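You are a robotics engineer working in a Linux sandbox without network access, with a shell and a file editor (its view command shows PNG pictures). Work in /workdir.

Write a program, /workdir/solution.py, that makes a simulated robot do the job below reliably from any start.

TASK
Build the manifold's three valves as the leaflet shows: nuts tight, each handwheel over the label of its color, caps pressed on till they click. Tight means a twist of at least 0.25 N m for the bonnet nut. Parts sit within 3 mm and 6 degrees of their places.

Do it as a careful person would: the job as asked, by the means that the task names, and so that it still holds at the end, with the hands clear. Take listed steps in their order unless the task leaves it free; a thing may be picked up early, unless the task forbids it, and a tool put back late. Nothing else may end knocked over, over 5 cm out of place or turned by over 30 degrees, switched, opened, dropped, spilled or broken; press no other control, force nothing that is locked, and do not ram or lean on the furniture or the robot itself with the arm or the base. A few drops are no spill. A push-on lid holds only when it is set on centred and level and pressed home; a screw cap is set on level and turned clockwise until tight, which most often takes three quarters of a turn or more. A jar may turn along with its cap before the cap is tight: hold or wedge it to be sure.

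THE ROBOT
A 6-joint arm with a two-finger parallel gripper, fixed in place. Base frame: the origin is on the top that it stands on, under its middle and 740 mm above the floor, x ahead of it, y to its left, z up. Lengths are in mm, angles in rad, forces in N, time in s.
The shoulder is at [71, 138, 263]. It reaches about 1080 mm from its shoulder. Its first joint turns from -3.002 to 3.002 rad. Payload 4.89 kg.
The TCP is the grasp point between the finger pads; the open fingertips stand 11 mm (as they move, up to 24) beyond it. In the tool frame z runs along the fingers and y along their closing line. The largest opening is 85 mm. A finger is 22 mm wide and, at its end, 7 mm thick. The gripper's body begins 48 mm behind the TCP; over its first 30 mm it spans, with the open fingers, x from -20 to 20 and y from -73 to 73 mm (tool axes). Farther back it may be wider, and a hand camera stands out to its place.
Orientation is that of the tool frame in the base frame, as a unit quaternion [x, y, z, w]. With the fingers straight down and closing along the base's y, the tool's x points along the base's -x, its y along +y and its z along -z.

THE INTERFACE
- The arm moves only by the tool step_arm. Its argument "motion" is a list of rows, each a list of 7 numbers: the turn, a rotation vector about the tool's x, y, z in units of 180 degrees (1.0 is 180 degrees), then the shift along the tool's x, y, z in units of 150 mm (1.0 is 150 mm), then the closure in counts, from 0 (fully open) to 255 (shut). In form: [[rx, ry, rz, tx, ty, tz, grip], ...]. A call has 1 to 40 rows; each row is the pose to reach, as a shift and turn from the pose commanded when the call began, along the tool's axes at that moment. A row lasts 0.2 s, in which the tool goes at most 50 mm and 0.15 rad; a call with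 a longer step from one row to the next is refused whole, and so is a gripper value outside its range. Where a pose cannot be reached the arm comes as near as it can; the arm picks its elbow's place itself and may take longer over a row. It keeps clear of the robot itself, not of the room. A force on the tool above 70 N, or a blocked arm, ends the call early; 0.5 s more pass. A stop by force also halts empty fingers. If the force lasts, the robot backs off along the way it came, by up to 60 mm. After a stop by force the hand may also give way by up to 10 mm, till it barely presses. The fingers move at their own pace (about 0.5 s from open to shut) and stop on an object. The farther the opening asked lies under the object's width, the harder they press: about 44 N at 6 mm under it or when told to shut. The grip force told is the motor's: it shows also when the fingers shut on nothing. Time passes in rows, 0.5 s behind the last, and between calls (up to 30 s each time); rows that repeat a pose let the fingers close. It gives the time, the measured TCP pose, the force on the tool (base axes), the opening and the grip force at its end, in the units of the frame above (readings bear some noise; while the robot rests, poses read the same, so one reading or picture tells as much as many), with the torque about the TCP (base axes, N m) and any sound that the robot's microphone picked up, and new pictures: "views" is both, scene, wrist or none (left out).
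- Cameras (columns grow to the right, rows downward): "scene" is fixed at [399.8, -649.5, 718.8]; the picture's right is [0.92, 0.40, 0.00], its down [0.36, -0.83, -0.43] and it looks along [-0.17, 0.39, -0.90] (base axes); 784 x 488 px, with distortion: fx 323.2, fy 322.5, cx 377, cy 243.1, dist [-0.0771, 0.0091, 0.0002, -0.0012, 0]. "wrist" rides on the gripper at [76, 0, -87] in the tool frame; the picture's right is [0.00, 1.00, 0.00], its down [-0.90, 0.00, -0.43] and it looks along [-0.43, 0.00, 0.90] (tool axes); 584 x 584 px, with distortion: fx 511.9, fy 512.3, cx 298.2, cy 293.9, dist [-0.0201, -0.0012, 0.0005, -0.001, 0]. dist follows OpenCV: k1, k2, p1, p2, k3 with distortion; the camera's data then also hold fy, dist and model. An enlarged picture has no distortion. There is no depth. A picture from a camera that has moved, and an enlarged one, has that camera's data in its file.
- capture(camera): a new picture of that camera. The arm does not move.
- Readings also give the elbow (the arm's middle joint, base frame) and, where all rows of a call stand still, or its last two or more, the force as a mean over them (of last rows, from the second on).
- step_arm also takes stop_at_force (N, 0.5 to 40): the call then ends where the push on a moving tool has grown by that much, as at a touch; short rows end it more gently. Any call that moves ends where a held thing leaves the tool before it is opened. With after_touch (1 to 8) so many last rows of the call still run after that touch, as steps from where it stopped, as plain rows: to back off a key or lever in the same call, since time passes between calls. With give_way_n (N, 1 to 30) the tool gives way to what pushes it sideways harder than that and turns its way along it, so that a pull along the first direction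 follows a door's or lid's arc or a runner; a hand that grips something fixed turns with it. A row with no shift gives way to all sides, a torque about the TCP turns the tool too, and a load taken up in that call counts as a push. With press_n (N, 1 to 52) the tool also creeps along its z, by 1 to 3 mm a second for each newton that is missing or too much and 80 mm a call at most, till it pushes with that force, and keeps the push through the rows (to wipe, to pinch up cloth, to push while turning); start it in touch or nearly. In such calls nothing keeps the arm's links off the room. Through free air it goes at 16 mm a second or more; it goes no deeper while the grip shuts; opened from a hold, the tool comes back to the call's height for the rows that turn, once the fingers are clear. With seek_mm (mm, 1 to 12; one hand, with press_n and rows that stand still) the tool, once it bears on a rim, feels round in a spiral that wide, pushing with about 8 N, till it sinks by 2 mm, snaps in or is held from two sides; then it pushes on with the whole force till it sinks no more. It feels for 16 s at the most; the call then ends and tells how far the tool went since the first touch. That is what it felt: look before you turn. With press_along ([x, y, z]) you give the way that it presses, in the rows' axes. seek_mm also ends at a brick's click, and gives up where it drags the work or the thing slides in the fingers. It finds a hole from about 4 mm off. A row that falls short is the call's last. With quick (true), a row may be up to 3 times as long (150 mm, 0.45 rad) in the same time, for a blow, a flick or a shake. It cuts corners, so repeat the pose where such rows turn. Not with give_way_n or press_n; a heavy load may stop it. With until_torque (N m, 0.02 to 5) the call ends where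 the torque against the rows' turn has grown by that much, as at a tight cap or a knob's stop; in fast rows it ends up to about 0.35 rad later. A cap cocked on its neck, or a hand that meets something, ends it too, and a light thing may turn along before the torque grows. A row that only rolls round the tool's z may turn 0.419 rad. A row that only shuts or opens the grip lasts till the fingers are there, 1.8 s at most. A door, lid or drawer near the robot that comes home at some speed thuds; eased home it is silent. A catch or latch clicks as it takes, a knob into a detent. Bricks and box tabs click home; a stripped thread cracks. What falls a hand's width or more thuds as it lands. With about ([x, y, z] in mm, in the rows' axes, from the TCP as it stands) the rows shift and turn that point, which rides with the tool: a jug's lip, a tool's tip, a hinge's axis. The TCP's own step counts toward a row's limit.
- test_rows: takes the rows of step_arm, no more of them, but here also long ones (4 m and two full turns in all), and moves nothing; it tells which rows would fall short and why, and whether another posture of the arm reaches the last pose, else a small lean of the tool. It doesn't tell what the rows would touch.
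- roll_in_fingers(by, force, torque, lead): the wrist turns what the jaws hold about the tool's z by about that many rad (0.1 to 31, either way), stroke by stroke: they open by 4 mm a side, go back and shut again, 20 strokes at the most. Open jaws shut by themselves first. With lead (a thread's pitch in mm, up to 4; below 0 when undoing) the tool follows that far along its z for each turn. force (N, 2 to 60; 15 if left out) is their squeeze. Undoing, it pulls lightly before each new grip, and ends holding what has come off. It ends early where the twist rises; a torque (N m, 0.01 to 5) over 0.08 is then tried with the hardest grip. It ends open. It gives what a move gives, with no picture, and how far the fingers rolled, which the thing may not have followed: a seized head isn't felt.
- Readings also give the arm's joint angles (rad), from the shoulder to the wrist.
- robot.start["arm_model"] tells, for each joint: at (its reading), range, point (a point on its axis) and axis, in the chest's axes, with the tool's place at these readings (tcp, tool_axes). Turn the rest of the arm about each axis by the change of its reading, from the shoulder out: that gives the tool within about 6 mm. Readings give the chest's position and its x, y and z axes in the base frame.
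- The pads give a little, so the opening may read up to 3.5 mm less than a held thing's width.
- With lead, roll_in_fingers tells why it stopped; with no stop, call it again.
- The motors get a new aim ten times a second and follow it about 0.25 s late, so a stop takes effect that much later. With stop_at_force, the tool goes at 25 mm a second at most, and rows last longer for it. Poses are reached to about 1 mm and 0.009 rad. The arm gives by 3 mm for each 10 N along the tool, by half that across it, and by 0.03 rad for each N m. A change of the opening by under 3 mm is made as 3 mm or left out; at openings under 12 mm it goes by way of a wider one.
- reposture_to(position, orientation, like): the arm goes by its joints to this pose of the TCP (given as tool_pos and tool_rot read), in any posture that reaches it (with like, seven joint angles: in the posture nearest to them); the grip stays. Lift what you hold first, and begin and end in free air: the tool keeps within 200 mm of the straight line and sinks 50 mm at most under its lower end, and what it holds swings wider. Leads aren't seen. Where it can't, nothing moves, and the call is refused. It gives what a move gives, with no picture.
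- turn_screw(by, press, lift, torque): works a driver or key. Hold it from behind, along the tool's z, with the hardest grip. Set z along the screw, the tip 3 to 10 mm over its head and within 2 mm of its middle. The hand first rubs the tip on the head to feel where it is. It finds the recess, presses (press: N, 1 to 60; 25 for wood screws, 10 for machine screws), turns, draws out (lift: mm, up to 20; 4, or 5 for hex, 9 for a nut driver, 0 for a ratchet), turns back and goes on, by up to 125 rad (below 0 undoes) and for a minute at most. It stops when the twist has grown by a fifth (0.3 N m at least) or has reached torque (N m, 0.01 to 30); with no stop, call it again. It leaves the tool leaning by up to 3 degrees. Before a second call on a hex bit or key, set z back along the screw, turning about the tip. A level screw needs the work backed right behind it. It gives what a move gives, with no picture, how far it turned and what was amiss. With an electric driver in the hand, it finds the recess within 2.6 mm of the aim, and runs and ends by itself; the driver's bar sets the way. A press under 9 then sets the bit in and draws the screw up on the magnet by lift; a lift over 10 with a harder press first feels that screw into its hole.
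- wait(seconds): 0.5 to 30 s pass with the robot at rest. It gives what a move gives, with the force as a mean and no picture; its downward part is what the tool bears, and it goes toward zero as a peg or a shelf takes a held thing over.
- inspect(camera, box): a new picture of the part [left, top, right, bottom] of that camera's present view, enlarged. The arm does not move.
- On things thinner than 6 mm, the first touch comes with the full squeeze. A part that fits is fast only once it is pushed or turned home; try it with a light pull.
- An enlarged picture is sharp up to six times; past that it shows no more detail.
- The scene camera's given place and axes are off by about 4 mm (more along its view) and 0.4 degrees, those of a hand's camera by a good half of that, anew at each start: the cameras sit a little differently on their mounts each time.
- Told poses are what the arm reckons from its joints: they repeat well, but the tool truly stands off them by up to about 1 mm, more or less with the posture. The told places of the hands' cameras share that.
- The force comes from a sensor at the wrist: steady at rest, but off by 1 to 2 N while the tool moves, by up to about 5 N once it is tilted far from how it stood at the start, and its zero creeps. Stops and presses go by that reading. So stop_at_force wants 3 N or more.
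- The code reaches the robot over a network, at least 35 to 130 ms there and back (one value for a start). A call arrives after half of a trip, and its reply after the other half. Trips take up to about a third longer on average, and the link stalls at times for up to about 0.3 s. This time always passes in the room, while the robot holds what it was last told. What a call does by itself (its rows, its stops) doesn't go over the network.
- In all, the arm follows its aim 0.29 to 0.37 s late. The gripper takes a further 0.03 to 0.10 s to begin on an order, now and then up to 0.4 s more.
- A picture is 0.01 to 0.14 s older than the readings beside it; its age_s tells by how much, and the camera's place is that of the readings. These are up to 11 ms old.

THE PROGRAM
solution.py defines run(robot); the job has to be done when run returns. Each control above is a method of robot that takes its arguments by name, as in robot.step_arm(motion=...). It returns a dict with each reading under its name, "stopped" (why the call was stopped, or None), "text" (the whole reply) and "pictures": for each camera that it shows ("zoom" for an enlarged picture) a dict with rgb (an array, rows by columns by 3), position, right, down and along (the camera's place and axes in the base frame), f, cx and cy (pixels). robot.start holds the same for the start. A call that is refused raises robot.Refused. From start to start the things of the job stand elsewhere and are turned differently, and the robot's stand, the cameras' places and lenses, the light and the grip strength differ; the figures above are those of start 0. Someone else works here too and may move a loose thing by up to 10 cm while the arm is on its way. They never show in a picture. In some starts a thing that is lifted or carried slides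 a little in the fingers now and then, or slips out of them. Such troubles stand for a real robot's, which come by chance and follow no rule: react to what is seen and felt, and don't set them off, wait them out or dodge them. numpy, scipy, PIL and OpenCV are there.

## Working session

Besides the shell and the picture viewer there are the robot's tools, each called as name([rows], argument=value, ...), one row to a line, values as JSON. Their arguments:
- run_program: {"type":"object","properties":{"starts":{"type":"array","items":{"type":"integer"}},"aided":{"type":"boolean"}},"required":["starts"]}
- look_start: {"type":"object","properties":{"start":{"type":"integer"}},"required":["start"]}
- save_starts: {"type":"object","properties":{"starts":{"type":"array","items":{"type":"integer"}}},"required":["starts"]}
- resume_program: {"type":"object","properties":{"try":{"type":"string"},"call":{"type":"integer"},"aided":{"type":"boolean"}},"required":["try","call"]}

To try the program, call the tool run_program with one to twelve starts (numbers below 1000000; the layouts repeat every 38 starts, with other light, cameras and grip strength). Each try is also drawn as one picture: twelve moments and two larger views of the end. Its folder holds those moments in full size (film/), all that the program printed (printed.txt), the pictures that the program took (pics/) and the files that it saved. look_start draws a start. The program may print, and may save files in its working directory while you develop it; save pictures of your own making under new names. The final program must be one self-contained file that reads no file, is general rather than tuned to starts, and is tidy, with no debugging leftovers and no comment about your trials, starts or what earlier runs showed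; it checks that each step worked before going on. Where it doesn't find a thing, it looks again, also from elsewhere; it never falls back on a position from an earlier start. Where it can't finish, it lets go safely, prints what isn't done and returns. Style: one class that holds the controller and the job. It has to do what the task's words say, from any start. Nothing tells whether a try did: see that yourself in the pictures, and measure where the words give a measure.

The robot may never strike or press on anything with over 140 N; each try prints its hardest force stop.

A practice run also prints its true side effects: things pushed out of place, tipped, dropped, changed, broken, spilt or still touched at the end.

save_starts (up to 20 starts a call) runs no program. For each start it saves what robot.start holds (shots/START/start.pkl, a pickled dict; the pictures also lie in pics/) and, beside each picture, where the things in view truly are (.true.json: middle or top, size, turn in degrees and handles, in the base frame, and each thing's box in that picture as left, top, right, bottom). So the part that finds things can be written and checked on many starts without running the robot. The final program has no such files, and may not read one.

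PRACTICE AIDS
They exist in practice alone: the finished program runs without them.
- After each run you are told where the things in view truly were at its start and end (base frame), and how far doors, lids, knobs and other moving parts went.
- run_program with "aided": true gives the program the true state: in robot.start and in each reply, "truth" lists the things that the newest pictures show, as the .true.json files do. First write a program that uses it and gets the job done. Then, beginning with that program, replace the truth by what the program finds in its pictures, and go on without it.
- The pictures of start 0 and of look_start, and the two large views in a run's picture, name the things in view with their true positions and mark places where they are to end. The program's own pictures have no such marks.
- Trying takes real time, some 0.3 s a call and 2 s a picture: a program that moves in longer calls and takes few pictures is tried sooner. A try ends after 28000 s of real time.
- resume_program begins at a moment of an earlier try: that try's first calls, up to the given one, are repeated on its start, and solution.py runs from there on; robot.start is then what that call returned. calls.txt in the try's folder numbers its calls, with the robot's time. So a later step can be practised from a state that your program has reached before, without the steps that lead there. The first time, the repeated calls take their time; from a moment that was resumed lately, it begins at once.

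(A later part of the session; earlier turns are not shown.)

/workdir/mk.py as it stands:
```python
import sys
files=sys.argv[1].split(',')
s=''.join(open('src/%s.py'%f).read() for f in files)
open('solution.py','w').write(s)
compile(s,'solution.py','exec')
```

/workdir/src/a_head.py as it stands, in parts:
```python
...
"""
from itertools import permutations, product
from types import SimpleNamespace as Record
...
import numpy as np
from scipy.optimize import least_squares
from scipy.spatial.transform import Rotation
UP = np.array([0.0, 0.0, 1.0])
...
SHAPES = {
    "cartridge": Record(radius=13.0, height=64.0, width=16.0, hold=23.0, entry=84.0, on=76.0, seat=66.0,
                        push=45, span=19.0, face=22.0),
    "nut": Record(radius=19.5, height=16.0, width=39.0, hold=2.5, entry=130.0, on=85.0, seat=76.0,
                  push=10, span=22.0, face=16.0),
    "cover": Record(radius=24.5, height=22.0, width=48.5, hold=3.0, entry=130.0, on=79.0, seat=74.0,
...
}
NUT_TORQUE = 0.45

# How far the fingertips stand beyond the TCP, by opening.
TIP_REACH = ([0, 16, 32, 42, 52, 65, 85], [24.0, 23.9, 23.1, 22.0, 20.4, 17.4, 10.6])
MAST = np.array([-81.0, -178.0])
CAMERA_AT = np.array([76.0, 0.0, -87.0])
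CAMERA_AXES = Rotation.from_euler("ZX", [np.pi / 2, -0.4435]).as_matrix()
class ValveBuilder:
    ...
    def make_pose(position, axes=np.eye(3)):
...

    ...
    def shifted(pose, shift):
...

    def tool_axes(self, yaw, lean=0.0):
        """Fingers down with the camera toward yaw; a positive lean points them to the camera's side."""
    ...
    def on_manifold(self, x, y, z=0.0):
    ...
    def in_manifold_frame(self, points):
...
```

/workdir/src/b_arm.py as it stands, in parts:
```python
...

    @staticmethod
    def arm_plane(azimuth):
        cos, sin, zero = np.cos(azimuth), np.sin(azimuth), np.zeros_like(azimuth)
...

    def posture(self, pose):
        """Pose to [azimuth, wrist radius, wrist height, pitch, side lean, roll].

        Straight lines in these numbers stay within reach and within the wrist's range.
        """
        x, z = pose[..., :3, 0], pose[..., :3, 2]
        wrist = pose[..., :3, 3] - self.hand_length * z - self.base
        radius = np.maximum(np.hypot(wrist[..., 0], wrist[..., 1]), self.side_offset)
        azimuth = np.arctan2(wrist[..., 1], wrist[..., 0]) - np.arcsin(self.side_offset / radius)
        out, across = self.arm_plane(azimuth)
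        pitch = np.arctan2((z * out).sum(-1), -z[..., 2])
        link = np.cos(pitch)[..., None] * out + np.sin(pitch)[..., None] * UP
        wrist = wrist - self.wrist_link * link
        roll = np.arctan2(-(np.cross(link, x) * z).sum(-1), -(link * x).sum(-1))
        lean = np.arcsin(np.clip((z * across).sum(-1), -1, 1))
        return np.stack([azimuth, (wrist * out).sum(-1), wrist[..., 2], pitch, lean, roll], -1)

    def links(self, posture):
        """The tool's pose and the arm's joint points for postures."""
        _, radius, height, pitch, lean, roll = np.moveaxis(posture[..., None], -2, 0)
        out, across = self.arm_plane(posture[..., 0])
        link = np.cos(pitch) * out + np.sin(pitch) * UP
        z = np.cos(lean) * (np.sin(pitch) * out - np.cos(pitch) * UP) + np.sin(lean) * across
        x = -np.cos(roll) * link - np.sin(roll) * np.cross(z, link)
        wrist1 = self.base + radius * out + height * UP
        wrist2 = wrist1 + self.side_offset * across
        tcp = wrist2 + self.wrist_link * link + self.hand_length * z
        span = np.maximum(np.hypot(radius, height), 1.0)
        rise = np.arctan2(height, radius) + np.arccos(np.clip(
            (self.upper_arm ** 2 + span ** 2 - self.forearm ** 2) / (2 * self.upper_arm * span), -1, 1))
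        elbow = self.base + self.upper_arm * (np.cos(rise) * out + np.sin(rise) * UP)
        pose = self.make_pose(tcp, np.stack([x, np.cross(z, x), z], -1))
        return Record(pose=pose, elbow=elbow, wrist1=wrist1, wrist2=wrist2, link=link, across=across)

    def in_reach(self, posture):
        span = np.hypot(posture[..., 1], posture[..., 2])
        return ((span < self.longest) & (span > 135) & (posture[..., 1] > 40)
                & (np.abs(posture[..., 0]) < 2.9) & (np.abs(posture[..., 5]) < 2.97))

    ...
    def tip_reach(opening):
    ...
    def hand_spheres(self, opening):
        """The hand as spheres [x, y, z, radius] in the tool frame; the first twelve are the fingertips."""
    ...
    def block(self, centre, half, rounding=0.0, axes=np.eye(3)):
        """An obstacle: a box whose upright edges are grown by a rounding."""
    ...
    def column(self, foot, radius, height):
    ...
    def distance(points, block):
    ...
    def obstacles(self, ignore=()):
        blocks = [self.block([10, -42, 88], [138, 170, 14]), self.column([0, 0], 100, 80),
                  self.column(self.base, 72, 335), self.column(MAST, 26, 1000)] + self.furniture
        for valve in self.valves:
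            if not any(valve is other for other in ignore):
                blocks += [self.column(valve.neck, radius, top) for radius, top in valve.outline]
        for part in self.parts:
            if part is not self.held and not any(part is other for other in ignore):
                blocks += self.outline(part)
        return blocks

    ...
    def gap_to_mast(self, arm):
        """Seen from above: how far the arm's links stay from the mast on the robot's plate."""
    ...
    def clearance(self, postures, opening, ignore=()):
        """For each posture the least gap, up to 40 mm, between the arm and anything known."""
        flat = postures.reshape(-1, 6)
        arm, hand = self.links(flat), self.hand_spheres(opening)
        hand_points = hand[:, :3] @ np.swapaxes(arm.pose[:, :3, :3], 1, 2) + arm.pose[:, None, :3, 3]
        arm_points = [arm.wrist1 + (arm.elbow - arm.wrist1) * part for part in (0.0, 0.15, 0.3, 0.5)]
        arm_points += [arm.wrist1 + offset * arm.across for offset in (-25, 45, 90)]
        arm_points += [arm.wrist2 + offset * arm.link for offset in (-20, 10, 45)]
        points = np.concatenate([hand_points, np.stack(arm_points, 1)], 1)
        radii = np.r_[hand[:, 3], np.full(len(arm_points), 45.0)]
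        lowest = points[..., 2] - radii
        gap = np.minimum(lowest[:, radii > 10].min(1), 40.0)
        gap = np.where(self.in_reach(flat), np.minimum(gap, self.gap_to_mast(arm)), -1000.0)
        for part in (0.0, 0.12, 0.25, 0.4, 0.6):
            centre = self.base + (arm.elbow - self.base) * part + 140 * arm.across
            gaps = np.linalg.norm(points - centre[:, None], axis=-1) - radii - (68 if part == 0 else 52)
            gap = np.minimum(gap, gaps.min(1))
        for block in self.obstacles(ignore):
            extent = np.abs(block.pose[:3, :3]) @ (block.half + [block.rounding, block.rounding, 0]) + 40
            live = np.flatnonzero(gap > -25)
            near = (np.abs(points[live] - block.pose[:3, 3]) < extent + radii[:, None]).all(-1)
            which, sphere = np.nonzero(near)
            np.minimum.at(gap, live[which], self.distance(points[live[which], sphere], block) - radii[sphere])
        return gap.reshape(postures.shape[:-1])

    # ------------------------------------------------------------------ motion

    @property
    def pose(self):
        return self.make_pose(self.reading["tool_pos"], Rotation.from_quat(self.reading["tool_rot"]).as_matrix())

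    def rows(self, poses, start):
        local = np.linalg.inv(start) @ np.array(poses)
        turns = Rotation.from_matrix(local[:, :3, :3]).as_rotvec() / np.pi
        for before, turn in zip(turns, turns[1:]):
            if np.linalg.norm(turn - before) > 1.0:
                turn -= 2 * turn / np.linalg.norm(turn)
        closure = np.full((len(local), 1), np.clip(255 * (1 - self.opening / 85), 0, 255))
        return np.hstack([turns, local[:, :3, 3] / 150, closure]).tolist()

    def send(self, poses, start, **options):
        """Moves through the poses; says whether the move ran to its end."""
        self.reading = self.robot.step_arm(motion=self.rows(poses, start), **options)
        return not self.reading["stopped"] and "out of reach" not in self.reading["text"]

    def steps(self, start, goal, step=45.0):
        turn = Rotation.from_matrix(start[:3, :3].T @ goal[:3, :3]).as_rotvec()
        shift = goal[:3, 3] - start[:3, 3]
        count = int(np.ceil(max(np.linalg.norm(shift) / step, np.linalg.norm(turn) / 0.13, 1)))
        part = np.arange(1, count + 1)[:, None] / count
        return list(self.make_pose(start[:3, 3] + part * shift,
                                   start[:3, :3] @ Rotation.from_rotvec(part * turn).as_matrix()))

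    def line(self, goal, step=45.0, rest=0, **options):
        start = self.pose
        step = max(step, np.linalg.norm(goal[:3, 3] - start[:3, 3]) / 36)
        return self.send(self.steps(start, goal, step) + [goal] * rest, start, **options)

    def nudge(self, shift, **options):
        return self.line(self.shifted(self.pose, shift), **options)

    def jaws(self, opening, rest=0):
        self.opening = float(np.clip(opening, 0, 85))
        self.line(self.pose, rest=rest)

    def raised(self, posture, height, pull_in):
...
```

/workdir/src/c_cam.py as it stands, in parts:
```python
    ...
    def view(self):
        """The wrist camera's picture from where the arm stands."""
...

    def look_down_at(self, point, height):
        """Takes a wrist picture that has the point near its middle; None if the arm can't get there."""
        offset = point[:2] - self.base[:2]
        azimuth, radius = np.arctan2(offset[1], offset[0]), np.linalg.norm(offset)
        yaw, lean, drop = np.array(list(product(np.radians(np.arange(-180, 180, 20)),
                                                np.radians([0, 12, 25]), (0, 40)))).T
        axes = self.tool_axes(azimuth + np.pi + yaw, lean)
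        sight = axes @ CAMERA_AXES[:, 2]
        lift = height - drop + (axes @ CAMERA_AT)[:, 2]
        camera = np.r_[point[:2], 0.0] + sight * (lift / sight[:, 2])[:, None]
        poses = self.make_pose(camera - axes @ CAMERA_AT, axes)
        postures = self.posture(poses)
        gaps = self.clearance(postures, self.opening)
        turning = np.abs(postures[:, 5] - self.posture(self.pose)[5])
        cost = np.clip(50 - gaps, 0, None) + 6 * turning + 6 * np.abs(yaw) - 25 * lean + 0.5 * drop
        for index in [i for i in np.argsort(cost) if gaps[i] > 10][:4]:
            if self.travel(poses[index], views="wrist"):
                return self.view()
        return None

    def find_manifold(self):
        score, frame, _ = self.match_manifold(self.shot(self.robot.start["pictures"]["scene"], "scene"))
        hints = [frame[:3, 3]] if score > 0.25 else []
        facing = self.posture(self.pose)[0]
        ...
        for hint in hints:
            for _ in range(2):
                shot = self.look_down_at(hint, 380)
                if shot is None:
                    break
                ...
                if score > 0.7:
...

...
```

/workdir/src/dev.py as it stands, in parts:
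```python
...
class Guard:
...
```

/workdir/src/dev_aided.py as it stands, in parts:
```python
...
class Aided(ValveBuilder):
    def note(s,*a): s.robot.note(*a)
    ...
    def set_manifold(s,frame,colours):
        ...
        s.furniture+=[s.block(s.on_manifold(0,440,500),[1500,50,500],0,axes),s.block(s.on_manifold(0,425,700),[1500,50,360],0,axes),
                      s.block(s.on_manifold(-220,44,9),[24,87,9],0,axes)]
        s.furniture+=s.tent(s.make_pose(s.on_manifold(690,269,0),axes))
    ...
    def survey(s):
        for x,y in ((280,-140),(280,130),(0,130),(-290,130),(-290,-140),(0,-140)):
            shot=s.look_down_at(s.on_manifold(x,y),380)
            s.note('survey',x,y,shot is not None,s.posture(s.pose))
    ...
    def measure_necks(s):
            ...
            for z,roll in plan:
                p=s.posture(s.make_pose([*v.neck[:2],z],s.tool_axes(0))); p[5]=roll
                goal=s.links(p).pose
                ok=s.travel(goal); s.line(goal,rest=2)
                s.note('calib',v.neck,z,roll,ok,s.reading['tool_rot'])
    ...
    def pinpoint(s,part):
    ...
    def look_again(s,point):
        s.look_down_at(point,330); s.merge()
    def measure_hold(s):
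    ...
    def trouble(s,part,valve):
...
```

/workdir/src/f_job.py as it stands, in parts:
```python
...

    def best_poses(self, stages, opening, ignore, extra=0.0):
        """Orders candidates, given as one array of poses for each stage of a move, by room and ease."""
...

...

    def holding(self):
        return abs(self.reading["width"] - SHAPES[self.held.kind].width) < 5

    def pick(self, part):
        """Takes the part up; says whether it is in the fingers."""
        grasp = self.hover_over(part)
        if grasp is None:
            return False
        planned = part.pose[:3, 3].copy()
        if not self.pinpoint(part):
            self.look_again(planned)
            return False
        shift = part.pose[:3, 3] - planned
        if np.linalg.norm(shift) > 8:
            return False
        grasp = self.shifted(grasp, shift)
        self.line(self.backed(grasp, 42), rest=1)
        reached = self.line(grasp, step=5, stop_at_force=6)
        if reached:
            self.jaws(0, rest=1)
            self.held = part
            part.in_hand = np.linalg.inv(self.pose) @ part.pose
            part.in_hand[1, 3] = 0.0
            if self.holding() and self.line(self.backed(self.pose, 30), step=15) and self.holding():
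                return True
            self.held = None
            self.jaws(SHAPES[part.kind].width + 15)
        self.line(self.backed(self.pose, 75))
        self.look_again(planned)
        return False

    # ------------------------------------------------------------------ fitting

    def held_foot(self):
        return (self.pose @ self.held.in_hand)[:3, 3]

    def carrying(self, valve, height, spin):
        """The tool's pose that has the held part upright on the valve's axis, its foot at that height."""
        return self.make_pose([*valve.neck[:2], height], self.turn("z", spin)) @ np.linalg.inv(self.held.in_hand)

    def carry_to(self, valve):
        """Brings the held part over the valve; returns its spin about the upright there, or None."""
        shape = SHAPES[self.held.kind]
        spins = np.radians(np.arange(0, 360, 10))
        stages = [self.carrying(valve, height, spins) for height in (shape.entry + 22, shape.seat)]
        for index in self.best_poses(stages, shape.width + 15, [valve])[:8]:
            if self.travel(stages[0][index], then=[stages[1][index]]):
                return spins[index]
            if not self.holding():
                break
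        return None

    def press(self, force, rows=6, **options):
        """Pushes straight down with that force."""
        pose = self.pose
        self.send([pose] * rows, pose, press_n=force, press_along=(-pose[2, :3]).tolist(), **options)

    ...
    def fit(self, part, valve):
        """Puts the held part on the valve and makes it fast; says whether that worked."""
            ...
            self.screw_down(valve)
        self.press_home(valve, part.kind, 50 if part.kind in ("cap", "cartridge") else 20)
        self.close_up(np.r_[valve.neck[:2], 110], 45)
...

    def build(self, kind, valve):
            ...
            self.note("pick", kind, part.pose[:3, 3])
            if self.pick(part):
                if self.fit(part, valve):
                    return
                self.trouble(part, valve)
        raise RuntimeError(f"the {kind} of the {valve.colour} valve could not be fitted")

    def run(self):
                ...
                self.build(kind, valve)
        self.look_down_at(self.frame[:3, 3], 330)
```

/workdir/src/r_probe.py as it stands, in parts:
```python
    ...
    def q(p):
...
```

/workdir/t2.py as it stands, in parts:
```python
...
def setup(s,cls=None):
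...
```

View /tmp/s.png

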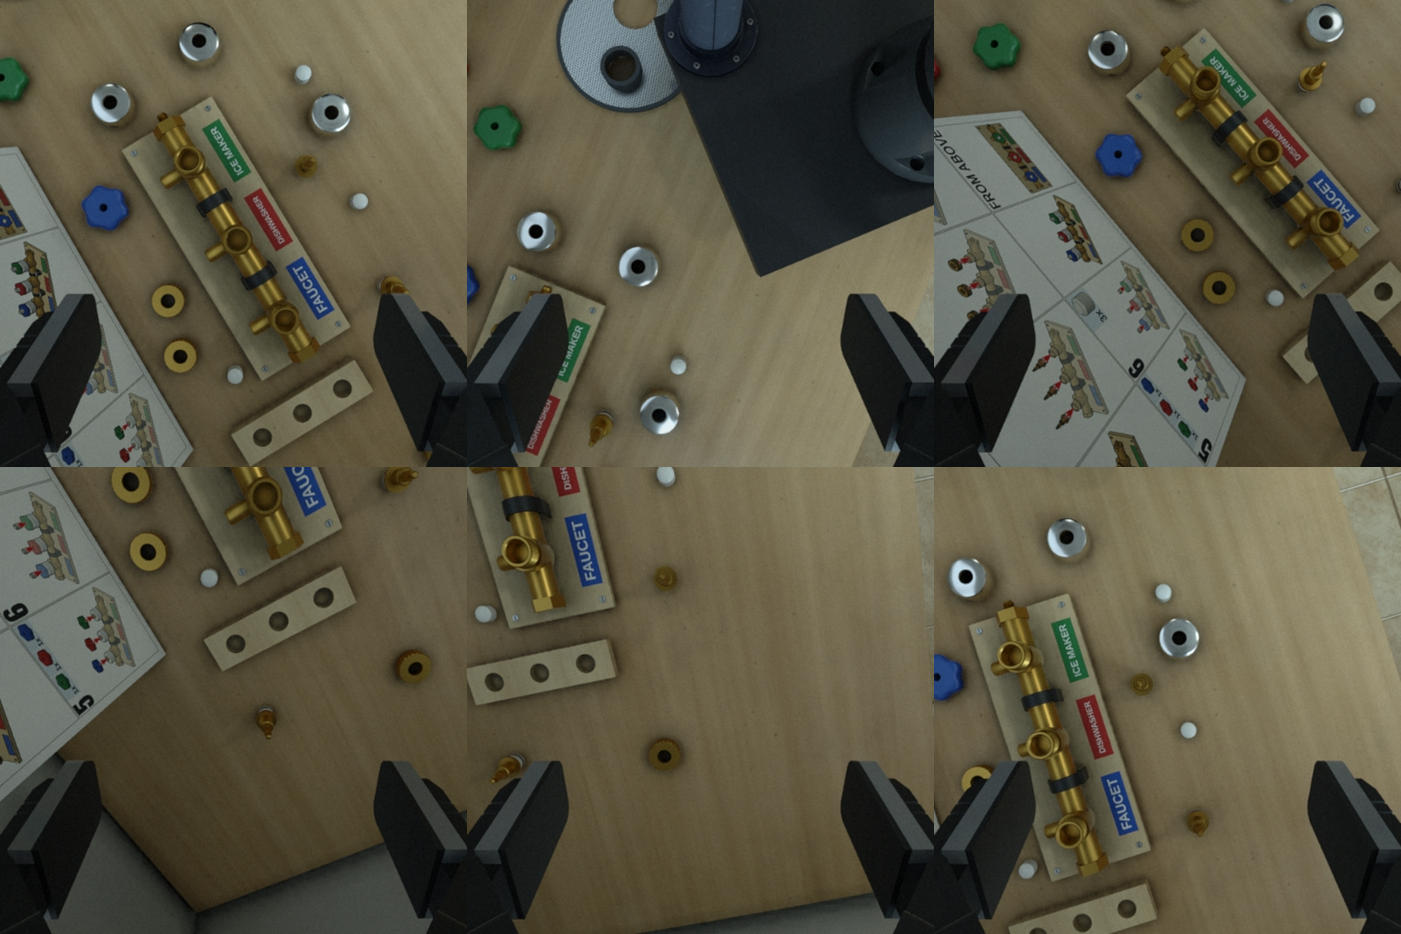

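```bash
cd /workdir; python3 - <<'E'
s=open('src/b_arm.py').read()
a=s.index('    def posture(self, pose):'); b=s.index('    def links(')
s='''
'''*0+s[:a]+'''    def posture(self, pose, flipped=None):
        """Pose to [azimuth, wrist radius, wrist height, pitch, side lean, roll], the wrist flipped or not.

        Straight lines in these numbers stay within reach and within the joints' ranges.
        """
        flipped = self.flipped if flipped is None else flipped
        x, z = pose[..., :3, 0], pose[..., :3, 2]
        wrist = pose[..., :3, 3] - self.hand_length * z - self.base
        radius = np.maximum(np.hypot(wrist[..., 0], wrist[..., 1]), self.side_offset)
        azimuth = np.arctan2(wrist[..., 1], wrist[..., 0]) - np.arcsin(self.side_offset / radius)
        out, across = self.arm_plane(azimuth)
        pitch = np.arctan2((z * out).sum(-1), -z[..., 2]) - np.pi * flipped
        link = np.cos(pitch)[..., None] * out + np.sin(pitch)[..., None] * UP
        wrist = wrist - self.wrist_link * link
        roll = np.arctan2(-(np.cross(link, x) * z).sum(-1), -(link * x).sum(-1))
        lean = np.arcsin(np.clip((z * across).sum(-1), -1, 1))
        return np.stack([azimuth, (wrist * out).sum(-1), wrist[..., 2], pitch,
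                         np.where(flipped, np.pi - lean, lean), roll], -1)

'''+s[b:]
s=s.replace('''        return Record(pose=pose, elbow=elbow, wrist1=wrist1, wrist2=wrist2, link=link, across=across)''',
'''        droop = np.arctan2((elbow - wrist1)[..., 2], ((wrist1 - elbow) * out).sum(-1))
        return Record(pose=pose, elbow=elbow, wrist1=wrist1, wrist2=wrist2, link=link, across=across,
                      bend=np.pi / 2 + droop + pitch[..., 0])''')
a=s.index('    def in_reach('); b=s.index('    @staticmethod\n    def tip_reach')
s=s[:a]+'''    def in_reach(self, posture, arm):
        azimuth, radius, height, _, lean, roll = np.moveaxis(posture, -1, 0)
        span = np.hypot(radius, height)
        return ((span < self.longest) & (span > 135) & (radius > 40) & (np.abs(azimuth) < 2.9)
                & (arm.bend > -1.08) & (arm.bend < 4.68) & (np.abs(roll) < 2.97)
                & (np.abs(np.pi / 2 - lean) < 2.85) & ((np.abs(np.pi / 2 - lean) > 0.3) | (height > 100)))

'''+s[b:]
s=s.replace("gap = np.where(self.in_reach(flat), np.minimum(gap, self.gap_to_mast(arm)), -1000.0)","gap = np.where(self.in_reach(flat, arm), np.minimum(gap, 2 * self.gap_to_mast(arm) + 2), -1000.0)")
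s=s.replace("self.column(MAST, 26, 1000)]","self.column(MAST, 26, 1000), self.column(MAST, 42, 115)]")
a=s.index('    # ------------------------------------------------------------------ motion')
s=s[:a]+'''    # ------------------------------------------------------------------ motion

    @property
    def pose(self):
        return self.make_pose(self.reading["tool_pos"], Rotation.from_quat(self.reading["tool_rot"]).as_matrix())

    @property
    def flipped(self):
        return self.reading["joint angles"][5] < 0

    def rows(self, poses):
        local = np.linalg.inv(self.pose) @ np.array(poses)
        turns = Rotation.from_matrix(local[:, :3, :3]).as_rotvec() / np.pi
        for before, turn in zip(turns, turns[1:]):
            if np.linalg.norm(turn - before) > 1.0:
                turn -= 2 * turn / np.linalg.norm(turn)
        closure = np.full((len(local), 1), np.clip(255 * (1 - self.opening / 85), 0, 255))
        return np.hstack([turns, local[:, :3, 3] / 150, closure]).tolist()

    def send(self, poses, **options):
        """Moves through the poses; says whether the move ran to its end."""
        self.reading = self.robot.step_arm(motion=self.rows(poses), **options)
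        return not self.reading["stopped"] and "out of reach" not in self.reading["text"]

    def line(self, goal, step=44.0, rest=0, **options):
        start = self.pose
        turn = Rotation.from_matrix(start[:3, :3].T @ goal[:3, :3]).as_rotvec()
        shift = goal[:3, 3] - start[:3, 3]
        count = int(np.ceil(max(min(np.linalg.norm(shift) / step, 36), np.linalg.norm(turn) / 0.13, 1)))
        part = np.arange(1, count + 1)[:, None] / count
        poses = self.make_pose(start[:3, 3] + part * shift,
                               start[:3, :3] @ Rotation.from_rotvec(part * turn).as_matrix())
        return self.send(list(poses) + [goal] * rest, **options)

    def nudge(self, shift, **options):
        return self.line(self.shifted(self.pose, shift), **options)

    def jaws(self, opening, rest=0):
        self.opening = float(np.clip(opening, 0, 85))
        self.line(self.pose, rest=rest)

    def sample(self, corners, spacing):
        """Postures along straight legs, so close that no step is longer than that part of a row."""
        path = []
        for a, b in zip(corners, corners[1:]):
            poses = self.links(np.linspace(a, b, 21)).pose
            moves = np.linalg.inv(poses[:-1]) @ poses[1:]
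            shift = max(np.linalg.norm(moves[:, :3, 3], axis=1).max(), np.abs((b - a) * METRIC).max() / 20) / 44
            turn = Rotation.from_matrix(moves[:, :3, :3]).magnitude().max() / 0.13
            count = int(np.ceil(20 * max(shift, turn) / spacing - 0.01))
            path += list(np.linspace(a, b, count + 1)[1:])
        return np.array(path or [corners[-1]])

    def room_check(self, ends, margin):
        """A test of postures on a way between two ends: clear by the margin, and over the loose parts."""
        end_gaps, end_tcps = self.clearance(ends, self.opening), self.links(ends).pose[:, :3, 3]
        hand = self.hand_spheres(self.opening)
        tallest = max([self.top_of(part) for part in self.parts if part is not self.held] + [25.0])
        cruise = tallest + 10 + (hand[:, 2] + hand[:, 3]).max()

        def check(postures):
            away = np.linalg.norm((postures[..., None, :] - ends) * METRIC, axis=-1)
            need = np.minimum(margin, (np.clip(end_gaps, -20, None) - 2 + 0.05 * away).min(-1))
            tcp = self.links(postures).pose[..., None, :3, 3]
            aside = np.linalg.norm((tcp - end_tcps)[..., :2], axis=-1)
            floor = np.minimum(cruise, (end_tcps[:, 2] - 8 + 0.3 * aside).min(-1))
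            return (self.clearance(postures, self.opening) > need) & (tcp[..., 0, 2] > floor)

        return check

    def raised(self, posture, height, pull_in):
        posture = posture.copy()
        posture[2] += max(0.0, height - self.links(posture).pose[2, 3])
        posture[1] = min(max(posture[1] - pull_in, min(posture[1], 330.0)),
                         np.sqrt(max((self.longest - 1) ** 2 - posture[2] ** 2, 0.0)))
        return posture

    def routes(self, a, b):
        """Yields free ways between two postures: up, across and down if that will do, else by a search."""
        ends = np.array([a, b])
        check = self.room_check(ends, 25)
        for height, pull_in in product((0, 130, 190, 250, 330, 400), (0, 120)):
            corners = [a, self.raised(a, height, pull_in), self.raised(b, height, pull_in), b]
            if check(self.sample(corners, 0.3)).all():
                yield corners
        for margin in (16, 6):
            check = self.room_check(ends, margin)
            corners = self.search(ends, check)
            if corners:
                yield self.straightened(corners, check)

    def search(self, ends, check):
        """Grows a tree of free postures from each end until the two meet."""
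        trees = [Record(nodes=end[None], parents=[None]) for end in ends]
        spread = np.array([0.5, 250, 250, 0.8, 0.8, 0.7])
        for turn in range(160):
            tree, other = trees[turn % 2], trees[1 - turn % 2]
            aims = self.random.integers(len(other.nodes), size=10)
            near = tree.nodes[self.random.integers(len(tree.nodes), size=25)]
            targets = np.vstack([other.nodes[aims], near + self.random.normal(size=near.shape) * 90 / METRIC,
                                 self.random.uniform(ends.min(0) - spread, ends.max(0) + spread, (15, 6))])
            distances = np.linalg.norm((targets[:, None] - tree.nodes) * METRIC, axis=-1)
            origins, lengths = distances.argmin(1), distances.min(1) + 1e-6
            part = np.minimum(np.arange(1, 13) * 11 / lengths[:, None], 1.0)[..., None]
            tried = tree.nodes[origins, None] * (1 - part) + targets[:, None] * part
            steps = check(tried).cumprod(1).sum(1)
            for index, aim in enumerate(aims):
                if steps[index] and part[index, steps[index] - 1] == 1.0:
                    way = self.branch(tree, origins[index])[::-1] + self.branch(other, aim)
                    return way[::-1] if turn % 2 else way
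            grown = np.flatnonzero(steps)
            tree.nodes = np.vstack([tree.nodes, tried[grown, steps[grown] - 1]])
            tree.parents += list(origins[grown])
        return None

    @staticmethod
    def branch(tree, index):
        way = []
        while index is not None:
            way.append(tree.nodes[index])
            index = tree.parents[index]
        return way

    def straightened(self, corners, check):
        way, index = [corners[0]], 0
        while index < len(corners) - 1:
            index = next((ahead for ahead in range(len(corners) - 1, index + 1, -1)
                          if check(self.sample([corners[index], corners[ahead]], 0.2)).all()), index + 1)
            way.append(corners[index])
        return way

    def top_of(self, part):
        shape = SHAPES[part.kind]
        return shape.height if abs(part.pose[2, 2]) > 0.9 else 2 * shape.radius

    def would_reach(self, corners, then):
        for spacing in (2.0, 3.0, 4.5, 7.0):
            poses = list(self.links(self.sample(corners, spacing)).pose) + list(then)
            if len(poses) <= 40:
                try:
                    return "would fall short" not in self.robot.test_rows(motion=self.rows(poses))
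                except self.robot.Refused:
                    return False
        return False

    def follow(self, corners, **options):
        """Moves along the way, slowly and guarded where room is short; says whether it got to the end."""
        path = self.sample(corners, 0.2)
        gaps = minimum_filter1d(self.clearance(path, self.opening), 11)
        ticks = np.cumsum(np.ceil(4 / np.clip(gaps / 32, 0.2, 1)).astype(int))
        keep = np.diff(ticks // 20, prepend=0) > 0
        keep[-1] = True
        poses, gaps = list(self.links(path[keep]).pose), gaps[keep]
        for first in range(0, len(poses), 18):
            chunk, guard = poses[first:first + 18], {"stop_at_force": 14} if gaps[first:first + 18].min() < 10 else {}
            if first + 18 >= len(poses):
                return self.send(chunk + chunk[-1:], **guard, **options)
            if not self.send(chunk, **guard):
                return False

    def travel(self, goal, then=(), **options):
        """Goes to a posture from which the poses in `then` can be reached; says whether it did."""
        for corners in islice(self.routes(self.posture(self.pose), goal), 3):
            if self.would_reach(corners, then):
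                return self.follow(corners, **options)
        return False
'''
open('src/b_arm.py','w').write(s)

s=open('src/a_head.py').read()
s=s.replace("import permutations, product","import islice, permutations, product").replace("from scipy.optimize","from scipy.ndimage import minimum_filter1d\nfrom scipy.optimize")
s=s.replace("MAST = ","METRIC = np.array([500.0, 1.0, 1.0, 260.0, 260.0, 100.0])  # mm moved per unit of each number of a posture\nMAST = ")
s=s.replace("        self.held = None\n","        self.held = None\n        self.random = np.random.default_rng(0)\n")
open('src/a_head.py','w').write(s)

s=open('src/c_cam.py').read()
a=s.index('    def look_down_at('); b=s.index('    def find_manifold')
s=s[:a]+'''    def look_at(self, point, distance=500.0):
        """Takes a wrist picture that has the point near its middle; None if the arm can't get there."""
        yaw, lean, away = np.array(list(product(np.radians(np.arange(0, 360, 15)), np.radians([-12, 0, 12, 25, 45, 62]),
                                                (distance, 0.85 * distance)))).T
        axes = self.tool_axes(yaw, lean)
        sight = axes @ CAMERA_AXES[:, 2]
        camera = point - sight * away[:, None]
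        postures = self.posture(self.make_pose(camera - axes @ CAMERA_AT, axes), False)
        gaps = self.clearance(postures, self.opening)
        line = point - sight[:, None] * away[:, None, None] * np.linspace(0.25, 1, 12)[:, None]
        hidden = np.min([self.distance(line, block).min(1) for block in self.obstacles(self.parts + self.valves)], 0)
        cost = (2 * (40 - gaps) + np.clip(40 - hidden, 0, None) + 120 * (1 + sight[:, 2]) + 0.1 * (distance - away)
                + 0.03 * np.linalg.norm((postures - self.posture(self.pose)) * METRIC, axis=1))
        for index in [index for index in np.argsort(cost) if gaps[index] > 15][:3]:
            if self.travel(postures[index], views="wrist"):
                return self.view()
        return None

'''+s[b:]
s=s.replace("self.look_down_at(hint, 380)","self.look_at(hint)")
open('src/c_cam.py','w').write(s)

s=open('src/f_job.py').read()
a=s.index('    def best_poses('); b=s.index('    def holding(')
s=s[:a]+'''    def best_stations(self, poses, awkward, opening, ignore, retreats):
        """Yields (posture, pose, retreat): the easiest of the poses, each with a posture a straight retreat away.

        A retreat is (mm along the fingers, mm upward); the later ones are for tight places.
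        """
        flipped = np.repeat([False, True], len(poses))
        poses = np.concatenate([poses, poses])
        postures = self.posture(poses, flipped)
        gaps = self.clearance(postures, opening, ignore)
        moved = np.abs(postures[:, 5] - self.posture(self.pose)[5])
        cost = (np.tile(awkward, 2) + 30 * flipped + 25 * (flipped != self.flipped) + 3 * moved + 3 * np.abs(postures[:, 5])
                + np.clip(25 + np.hypot(postures[:, 1], postures[:, 2]) - self.longest, 0, None))
        best = [index for index in np.argsort(cost + self.tightness(gaps))[:300] if gaps[index] > 1]
        if not best:
            return
        along, up = np.array(retreats, float).T[..., None, None]
        shifts = up * UP - along * poses[best, :3, 2]
        stages = np.array([self.posture(self.make_pose(poses[best, :3, 3] + part * shifts, poses[best, :3, :3]),
                                        flipped[best]) for part in (0.3, 0.6, 1.0)])
        gaps = np.minimum(self.clearance(stages, opening, ignore).min(0), gaps[best])
        gaps[np.abs(stages[2, ..., 5] - postures[best, 5]) > 1] = 0
        cost = cost[best] + self.tightness(gaps) + 8 * np.arange(len(retreats))[:, None]
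        for _ in range(8):
            way, index = np.unravel_index(np.argmin(np.where(gaps > 1, cost, np.inf)), cost.shape)
            if gaps[way, index] <= 1:
                return
            yield stages[2, way, index], poses[best[index]], shifts[way, index]
            gaps[np.linalg.norm((stages[2] - stages[2, way, index]) * METRIC, axis=-1) < 70] = 0

    @staticmethod
    def tightness(gaps):
        return 0.8 * np.clip(16 - gaps, 0, None) ** 2

    def upright_grasps(self, part):
        """Poses whose pads lie on the part's sides, and how awkward each is for its lean."""
        shape = SHAPES[part.kind]
        yaw, lean = np.array(list(product(np.radians(np.arange(0, 360, 5)), np.radians(np.arange(-48, 67, 6))))).T
        axes, slope = self.tool_axes(yaw, lean), np.tan(np.abs(lean))
        inset = np.minimum(11 * np.cos(lean), 2.5 / np.maximum(slope, 1e-6))
        on_pad = np.stack(np.broadcast_arrays(np.sign(lean) * (inset / np.cos(lean) - 11), 0,
                                              self.tip_reach(shape.width)), -1)
        contact = part.pose[:3, 3] + (shape.hold + inset * slope)[:, None] * UP
        poses = self.make_pose(contact - (axes @ on_pad[..., None])[..., 0], axes)
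        return poses, 20 * (lean != 0) + 70 * np.abs(lean)

    def hover_over(self, part):
        """Goes to where the part can be seen and gripped; returns the grasp and the way back from it, or None."""
        self.opening = SHAPES[part.kind].width + 15
        for posture, grasp, retreat in self.best_stations(*self.upright_grasps(part), self.opening, [part], RETREATS):
            self.note("station", posture, np.degrees(np.arccos(min(1, -grasp[2, 2]))), retreat)
            if self.travel(posture, then=[grasp], views="wrist"):
                return grasp, retreat
        return None

'''+s[b:]
a=s.index('    def pick(self'); b=s.index('    # ------------------------------------------------------------------ fitting')
s=s[:a]+'''    def pick(self, part):
        """Takes the part up; says whether it is in the fingers."""
        station = self.hover_over(part)
        if station is None:
            return False
        grasp, retreat = station
        planned = part.pose[:3, 3].copy()
        if not self.pinpoint(part):
            self.look_again(planned)
            return False
        shift = part.pose[:3, 3] - planned
        if np.linalg.norm(shift) > 8:
            return False
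        grasp = self.shifted(grasp, shift)
        self.line(self.shifted(grasp, 0.85 * retreat), rest=1)
        if self.line(grasp, step=5, stop_at_force=6):
            self.jaws(0, rest=1)
            self.held = part
            part.in_hand = np.linalg.inv(self.pose) @ part.pose
            part.in_hand[1, 3] = 0.0
            if self.holding() and self.nudge(retreat, step=12) and self.holding():
                return True
            self.held = None
            self.jaws(SHAPES[part.kind].width + 15)
        self.line(self.shifted(grasp, retreat), step=12)
        self.look_again(planned)
        return False

    def set_down(self):
        """Stands the held part on a free spot of the bench, where it can be gripped anew."""
        part, shape = self.held, SHAPES[self.held.kind]
        spots = self.free_spots()[:6]
        places = self.make_pose(spots[:, None], self.turn("z", np.radians(np.arange(0, 360, 15)))).reshape(-1, 4, 4)
        poses = places @ np.linalg.inv(part.in_hand)
        for posture, pose, retreat in self.best_stations(poses, np.repeat(3.0 * np.arange(len(spots)), 24),
                                                         shape.width + 15, [], [(0, 60)]):
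            if self.travel(posture, then=[pose]):
                self.line(self.shifted(pose, 14 * UP), step=15)
                self.line(self.shifted(pose, -6 * UP), step=3, stop_at_force=4)
                part.pose = self.make_pose(self.held_foot() * [1, 1, 0])
                self.jaws(shape.width + 15)
                self.held = None
                self.nudge(retreat, step=15)
                return True
            if not self.holding():
                break
        return False

    def free_spots(self):
        """Points of the bench in front of the manifold with nothing near, the handiest first."""
        spots = self.on_manifold(*np.array(list(product(np.arange(-240, 241, 30), np.arange(-220, -119, 25)))).T)
        room = np.min([self.distance(spots + 8 * UP, block) for block in self.obstacles()], 0)
        reach = np.linalg.norm((spots - self.base)[:, :2], axis=1)
        cost = np.clip(90 - room, 0, None) + 0.1 * np.abs(reach - 560)
        return spots[np.argsort(cost)]

'''+s[b:]
a=s.index('    def carry_to('); b=s.index('    def press(self')
s=s[:a]+'''    def carry_to(self, valve):
        """Brings the held part over the valve; returns its spin about the upright there, or None."""
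        shape = SHAPES[self.held.kind]
        poses = self.carrying(valve, shape.seat, np.radians(np.arange(0, 360, 10)))
        retreats = [(0, shape.entry + 22 - shape.seat)]
        for posture, pose, _ in self.best_stations(poses, np.zeros(len(poses)), shape.width + 15, [valve], retreats):
            if self.travel(posture, then=[pose]):
                x_axis = (pose @ self.held.in_hand)[:3, 0]
                return np.arctan2(x_axis[1], x_axis[0])
            if not self.holding():
                break
        return None

'''+s[b:]
s=s.replace("self.send([pose] * rows, pose, press_n","self.send([pose] * rows, press_n")
s=s.replace('''            if self.pick(part):
                if self.fit(part, valve):''','''            if self.pick(part):
                if part.in_hand[2, 2] > -np.cos(0.45):
                    if not self.set_down():
                        self.trouble(part, valve)
                    continue
                if self.fit(part, valve):''')
s=s.replace("self.look_down_at(self.frame[:3, 3], 330)","self.look_at(self.frame[:3, 3], 450)")
open('src/f_job.py','w').write(s)
s=open('src/a_head.py').read()
s=s.replace("NUT_TORQUE = 0.45\n","NUT_TORQUE = 0.45\nRETREATS = [(75, 0), (40, 40), (0, 65), (40, 0), (20, 22), (0, 35), (50, -10)]\n")
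open('src/a_head.py','w').write(s)
s=open('src/dev_aided.py').read()
s=s.replace("s.look_down_at(s.on_manifold(x,y),380)","s.look_at(s.on_manifold(x,y))").replace("s.look_down_at(point,330)","s.look_at(point,430)")
s=s.replace("((280,-140),(280,130),(0,130),(-290,130),(-290,-140),(0,-140))","((260,-150),(320,190),(0,130),(-320,170),(-300,-130),(-20,-140))")
s=s.replace("p=s.posture(s.make_pose([*v.neck[:2],z],s.tool_axes(0))); p[5]=roll","p=s.posture(s.make_pose([*v.neck[:2],z],s.tool_axes(0)),False); p[5]=roll")
s=s.replace("ok=s.travel(goal); s.line(goal,rest=2)","ok=s.travel(p)\n                if not ok: continue\n                s.line(goal,rest=2)")
s=s.replace("s.block(s.on_manifold(-220,44,9),[24,87,9],0,axes)]","s.block(s.on_manifold(-220,44,9),[24,87,9],0,axes),s.column(s.on_manifold(465,36),88,35),s.block(s.on_manifold(-680,0,500),[50,1000,500],0,axes)]")
open('src/dev_aided.py','w').write(s)
E
cat > t4.py <<'E'
from t2 import *
import time
class FR(R):
    Refused=ValueError
for s in [int(x) for x in sys.argv[1:]]:
    b=setup(s); allp=b.parts; order=list(SHAPES)
    home=b.posture(b.make_pose(b.on_manifold(0,0,170),b.tool_axes(0)),False); home[5]=0
    for p in allp:
        k=order.index(p.kind)
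        b.parts=[q for q in allp if order.index(q.kind)>k or q is p]
        for v in b.valves: v.outline=[(19,84)]+[(SHAPES[o].radius if o!='cartridge' else 8,SHAPES[o].seat+SHAPES[o].height) for o in order[:k+1] if o!='cap']
        b.opening=SHAPES[p.kind].width+15; t0=time.time(); res='NONE'; n=0
        for po,g,re in b.best_stations(*b.upright_grasps(p),b.opening,[p],RETREATS):
            n+=1
            r=next(b.routes(home,po),None)
            if r is not None:
                lean=np.degrees(np.arccos(min(1,-g[2,2]))); gap=b.clearance(b.posture(g,po[4]>1.57)[None],b.opening,[p])[0]
                res=f'try{n} lean {lean:.0f} gap {gap:.0f} {po.round(2).tolist()} ret {np.linalg.norm(re):.0f} corners {len(r)} min {b.clearance(b.sample(r,.2),b.opening).min():.0f}'
                if n==1 and lean<30 and gap>8 and po[4]<1.5: res=None
                break
        if res: print(s,p.kind,b.in_manifold_frame(p.pose[:3,3])[:2].round(),res,f'{time.time()-t0:.1f}s',flush=True)
E
(python3 t4.py 0 1 3 6 15 17 > /tmp/a.txt 2>&1 & python3 t4.py 18 19 21 12 25 27 > /tmp/b.txt 2>&1; wait); cat /tmp/a.txt /tmp/b.txt
```

```text
0 wheel [343. 233.] try1 lean 48 gap 29 [-1.95, 330.41, -71.45, 0.46, -0.73, -2.21] ret 75 corners 3 min 17 0.5s
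0 wheel [298. 143.] try1 lean 42 gap 17 [-1.79, 407.94, 16.32, -0.19, -0.71, -1.28] ret 75 corners 4 min 27 0.5s
1 wheel [320. 295.] try1 lean 54 gap 17 [-2.06, 390.47, -100.9, 0.75, -0.63, -2.58] ret 65 corners 4 min 15 1.0s
3 wheel [285.  44.] try1 lean 42 gap 15 [-1.74, 304.8, 13.49, -0.16, -0.72, -1.33] ret 75 corners 4 min 20 0.5s
3 wheel [355. 197.] try1 lean 54 gap 24 [-1.94, 356.88, -68.45, 0.15, -0.93, -1.76] ret 75 corners 4 min 17 0.5s
3 cover [230. 121.] try1 lean 36 gap 16 [-1.82, 435.29, 45.07, -0.25, -0.58, -1.13] ret 75 corners 4 min 31 0.5s
3 wheel [196.  24.] try1 lean 12 gap 9 [-1.91, 498.61, 35.38, -3.16, 3.35, 1.67] ret 40 corners 5 min 11 1.2s
6 wheel [251. 227.] try1 lean 54 gap 9 [-2.59, 325.97, -120.64, 0.62, 0.76, 2.37] ret 35 corners 6 min 8 2.3s
6 cover [226.  48.] try1 lean 18 gap 16 [-1.95, 566.87, 57.66, -3.21, 3.45, 1.81] ret 75 corners 4 min 20 0.9s
6 wheel [278. 131.] try1 lean 42 gap 25 [-1.88, 367.17, -14.04, 0.12, -0.73, -1.74] ret 75 corners 3 min 14 0.9s
15 wheel [307. 102.] try1 lean 48 gap 21 [-1.79, 349.97, -3.32, -0.23, -0.81, -1.25] ret 75 corners 4 min 22 0.3s
15 wheel [284. 300.] try1 lean 48 gap 10 [-2.57, 292.63, -116.11, 0.72, 0.47, 2.67] ret 40 corners 8 min 4 4.5s
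15 cover [221.  55.] try1 lean 18 gap 16 [-1.9, 519.71, 58.57, -3.21, 3.45, 1.78] ret 75 corners 4 min 16 1.5s
17 cover [251. 247.] NONE 0.1s
17 cover [339. 211.] try1 lean 54 gap 12 [-1.93, 318.06, -87.8, 0.36, -0.89, -2.02] ret 75 corners 4 min 19 0.5s
17 wheel [250. 115.] try1 lean 36 gap 22 [-1.81, 300.93, 7.44, 0.11, -0.62, -1.76] ret 75 corners 3 min 25 0.8s
17 wheel [283. -26.] try1 lean 42 gap 18 [-1.62, 273.54, 29.63, -0.33, -0.67, -1.07] ret 75 corners 4 min 26 0.4s
18 cover [172. 117.] try1 lean 36 gap 14 [-1.81, 452.56, 39.67, -0.2, -0.6, -1.23] ret 75 corners 4 min 17 0.9s
18 wheel [320. 209.] try1 lean 48 gap 12 [-2.16, 320.36, -110.51, 0.61, -0.62, -2.45] ret 44 corners 5 min 13 0.9s
18 wheel [257.   5.] try1 lean 30 gap 13 [-2.02, 560.71, 2.46, -3.49, 3.54, 2.33] ret 75 corners 5 min 17 1.6s
19 cover [281. 119.] try1 lean 48 gap 17 [-1.79, 375.2, 13.31, -0.4, -0.76, -1.02] ret 75 corners 4 min 29 0.3s
19 wheel [366. 214.] try1 lean 60 gap 13 [-2.0, 345.86, -99.41, -0.01, -1.05, -1.56] ret 40 corners 6 min 13 1.0s
19 wheel [210.  44.] try1 lean 24 gap 6 [-1.84, 287.51, 74.86, -0.15, -0.39, -1.2] ret 78 corners 3 min 16 0.5s
21 cover [ 227. -141.] try1 lean 36 gap 16 [-1.77, 316.59, 67.52, -0.5, -0.4, -0.62] ret 75 corners 4 min 27 0.7s
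21 wheel [303. 235.] try1 lean 12 gap 7 [-2.39, 653.12, 45.85, -3.01, 3.31, -2.23] ret 35 corners 5 min 7 9.1s
21 cover [209. -50.] try1 lean 42 gap 6 [-1.64, 169.77, -29.96, 0.29, -0.68, -2.01] ret 75 corners 4 min 28 0.3s
21 wheel [288. 122.] try1 lean 54 gap 12 [-1.93, 466.84, -12.05, -0.43, -0.87, -1.03] ret 75 corners 5 min 17 0.6s
21 cartridge [-189.   45.] try1 lean 0 gap 6 [-1.6, 578.06, 100.81, 0.0, 0.0, -0.03] ret 75 corners 4 min 26 0.7s
21 cover [208.  41.] try1 lean 36 gap 16 [-2.57, 542.37, -49.68, -3.59, 2.69, 0.73] ret 35 corners 7 min 7 5.1s
21 wheel [298.  -4.] try1 lean 36 gap 23 [-2.03, 529.71, -9.64, -3.43, 3.71, 2.07] ret 75 corners 6 min 17 1.5s
21 cap [48. 95.] try1 lean 0 gap 17 [-1.97, 639.71, 81.71, -3.14, 3.14, 0.12] ret 75 corners 5 min 16 2.2s
12 wheel [278. 259.] try1 lean 54 gap 24 [-2.55, 372.24, -115.02, 0.42, 0.87, 2.1] ret 40 corners 10 min 16 2.1s
25 wheel [322.  49.] try1 lean 42 gap 29 [-1.77, 338.56, 3.57, -0.06, -0.73, -1.48] ret 75 corners 4 min 29 0.7s
25 wheel [356. 250.] try1 lean 48 gap 29 [-2.07, 365.05, -87.41, 0.65, -0.57, -2.53] ret 75 corners 5 min 14 0.8s
27 cartridge [-399.   35.] try1 lean 36 gap 33 [1.16, 735.79, -16.36, 0.63, -0.01, 0.02] ret 75 corners 4 min 26 0.2s
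27 cartridge [-171.   18.] try1 lean 12 gap 6 [1.07, 759.61, 116.63, -0.21, -0.01, -0.07] ret 75 corners 4 min 26 0.2s
27 nut [-340.  150.] try1 lean 30 gap 24 [1.02, 742.44, -10.97, 0.52, 0.01, -0.02] ret 75 corners 4 min 34 0.1s
```

```bash
cd /workdir; cat > src/r_collect.py <<'E'

def run(robot):
    b=Aided(Guard(robot,300,900))
    b.find_manifold(); b.note('frame',b.frame[:2,3],np.degrees(np.arctan2(b.frame[1,0],b.frame[0,0])),[v.colour for v in b.valves])
    b.survey(); b.measure_necks()
E
python3 mk.py a_head,b_arm,c_cam,f_job,dev,dev_aided,r_collect
```

```text
(no output)
```

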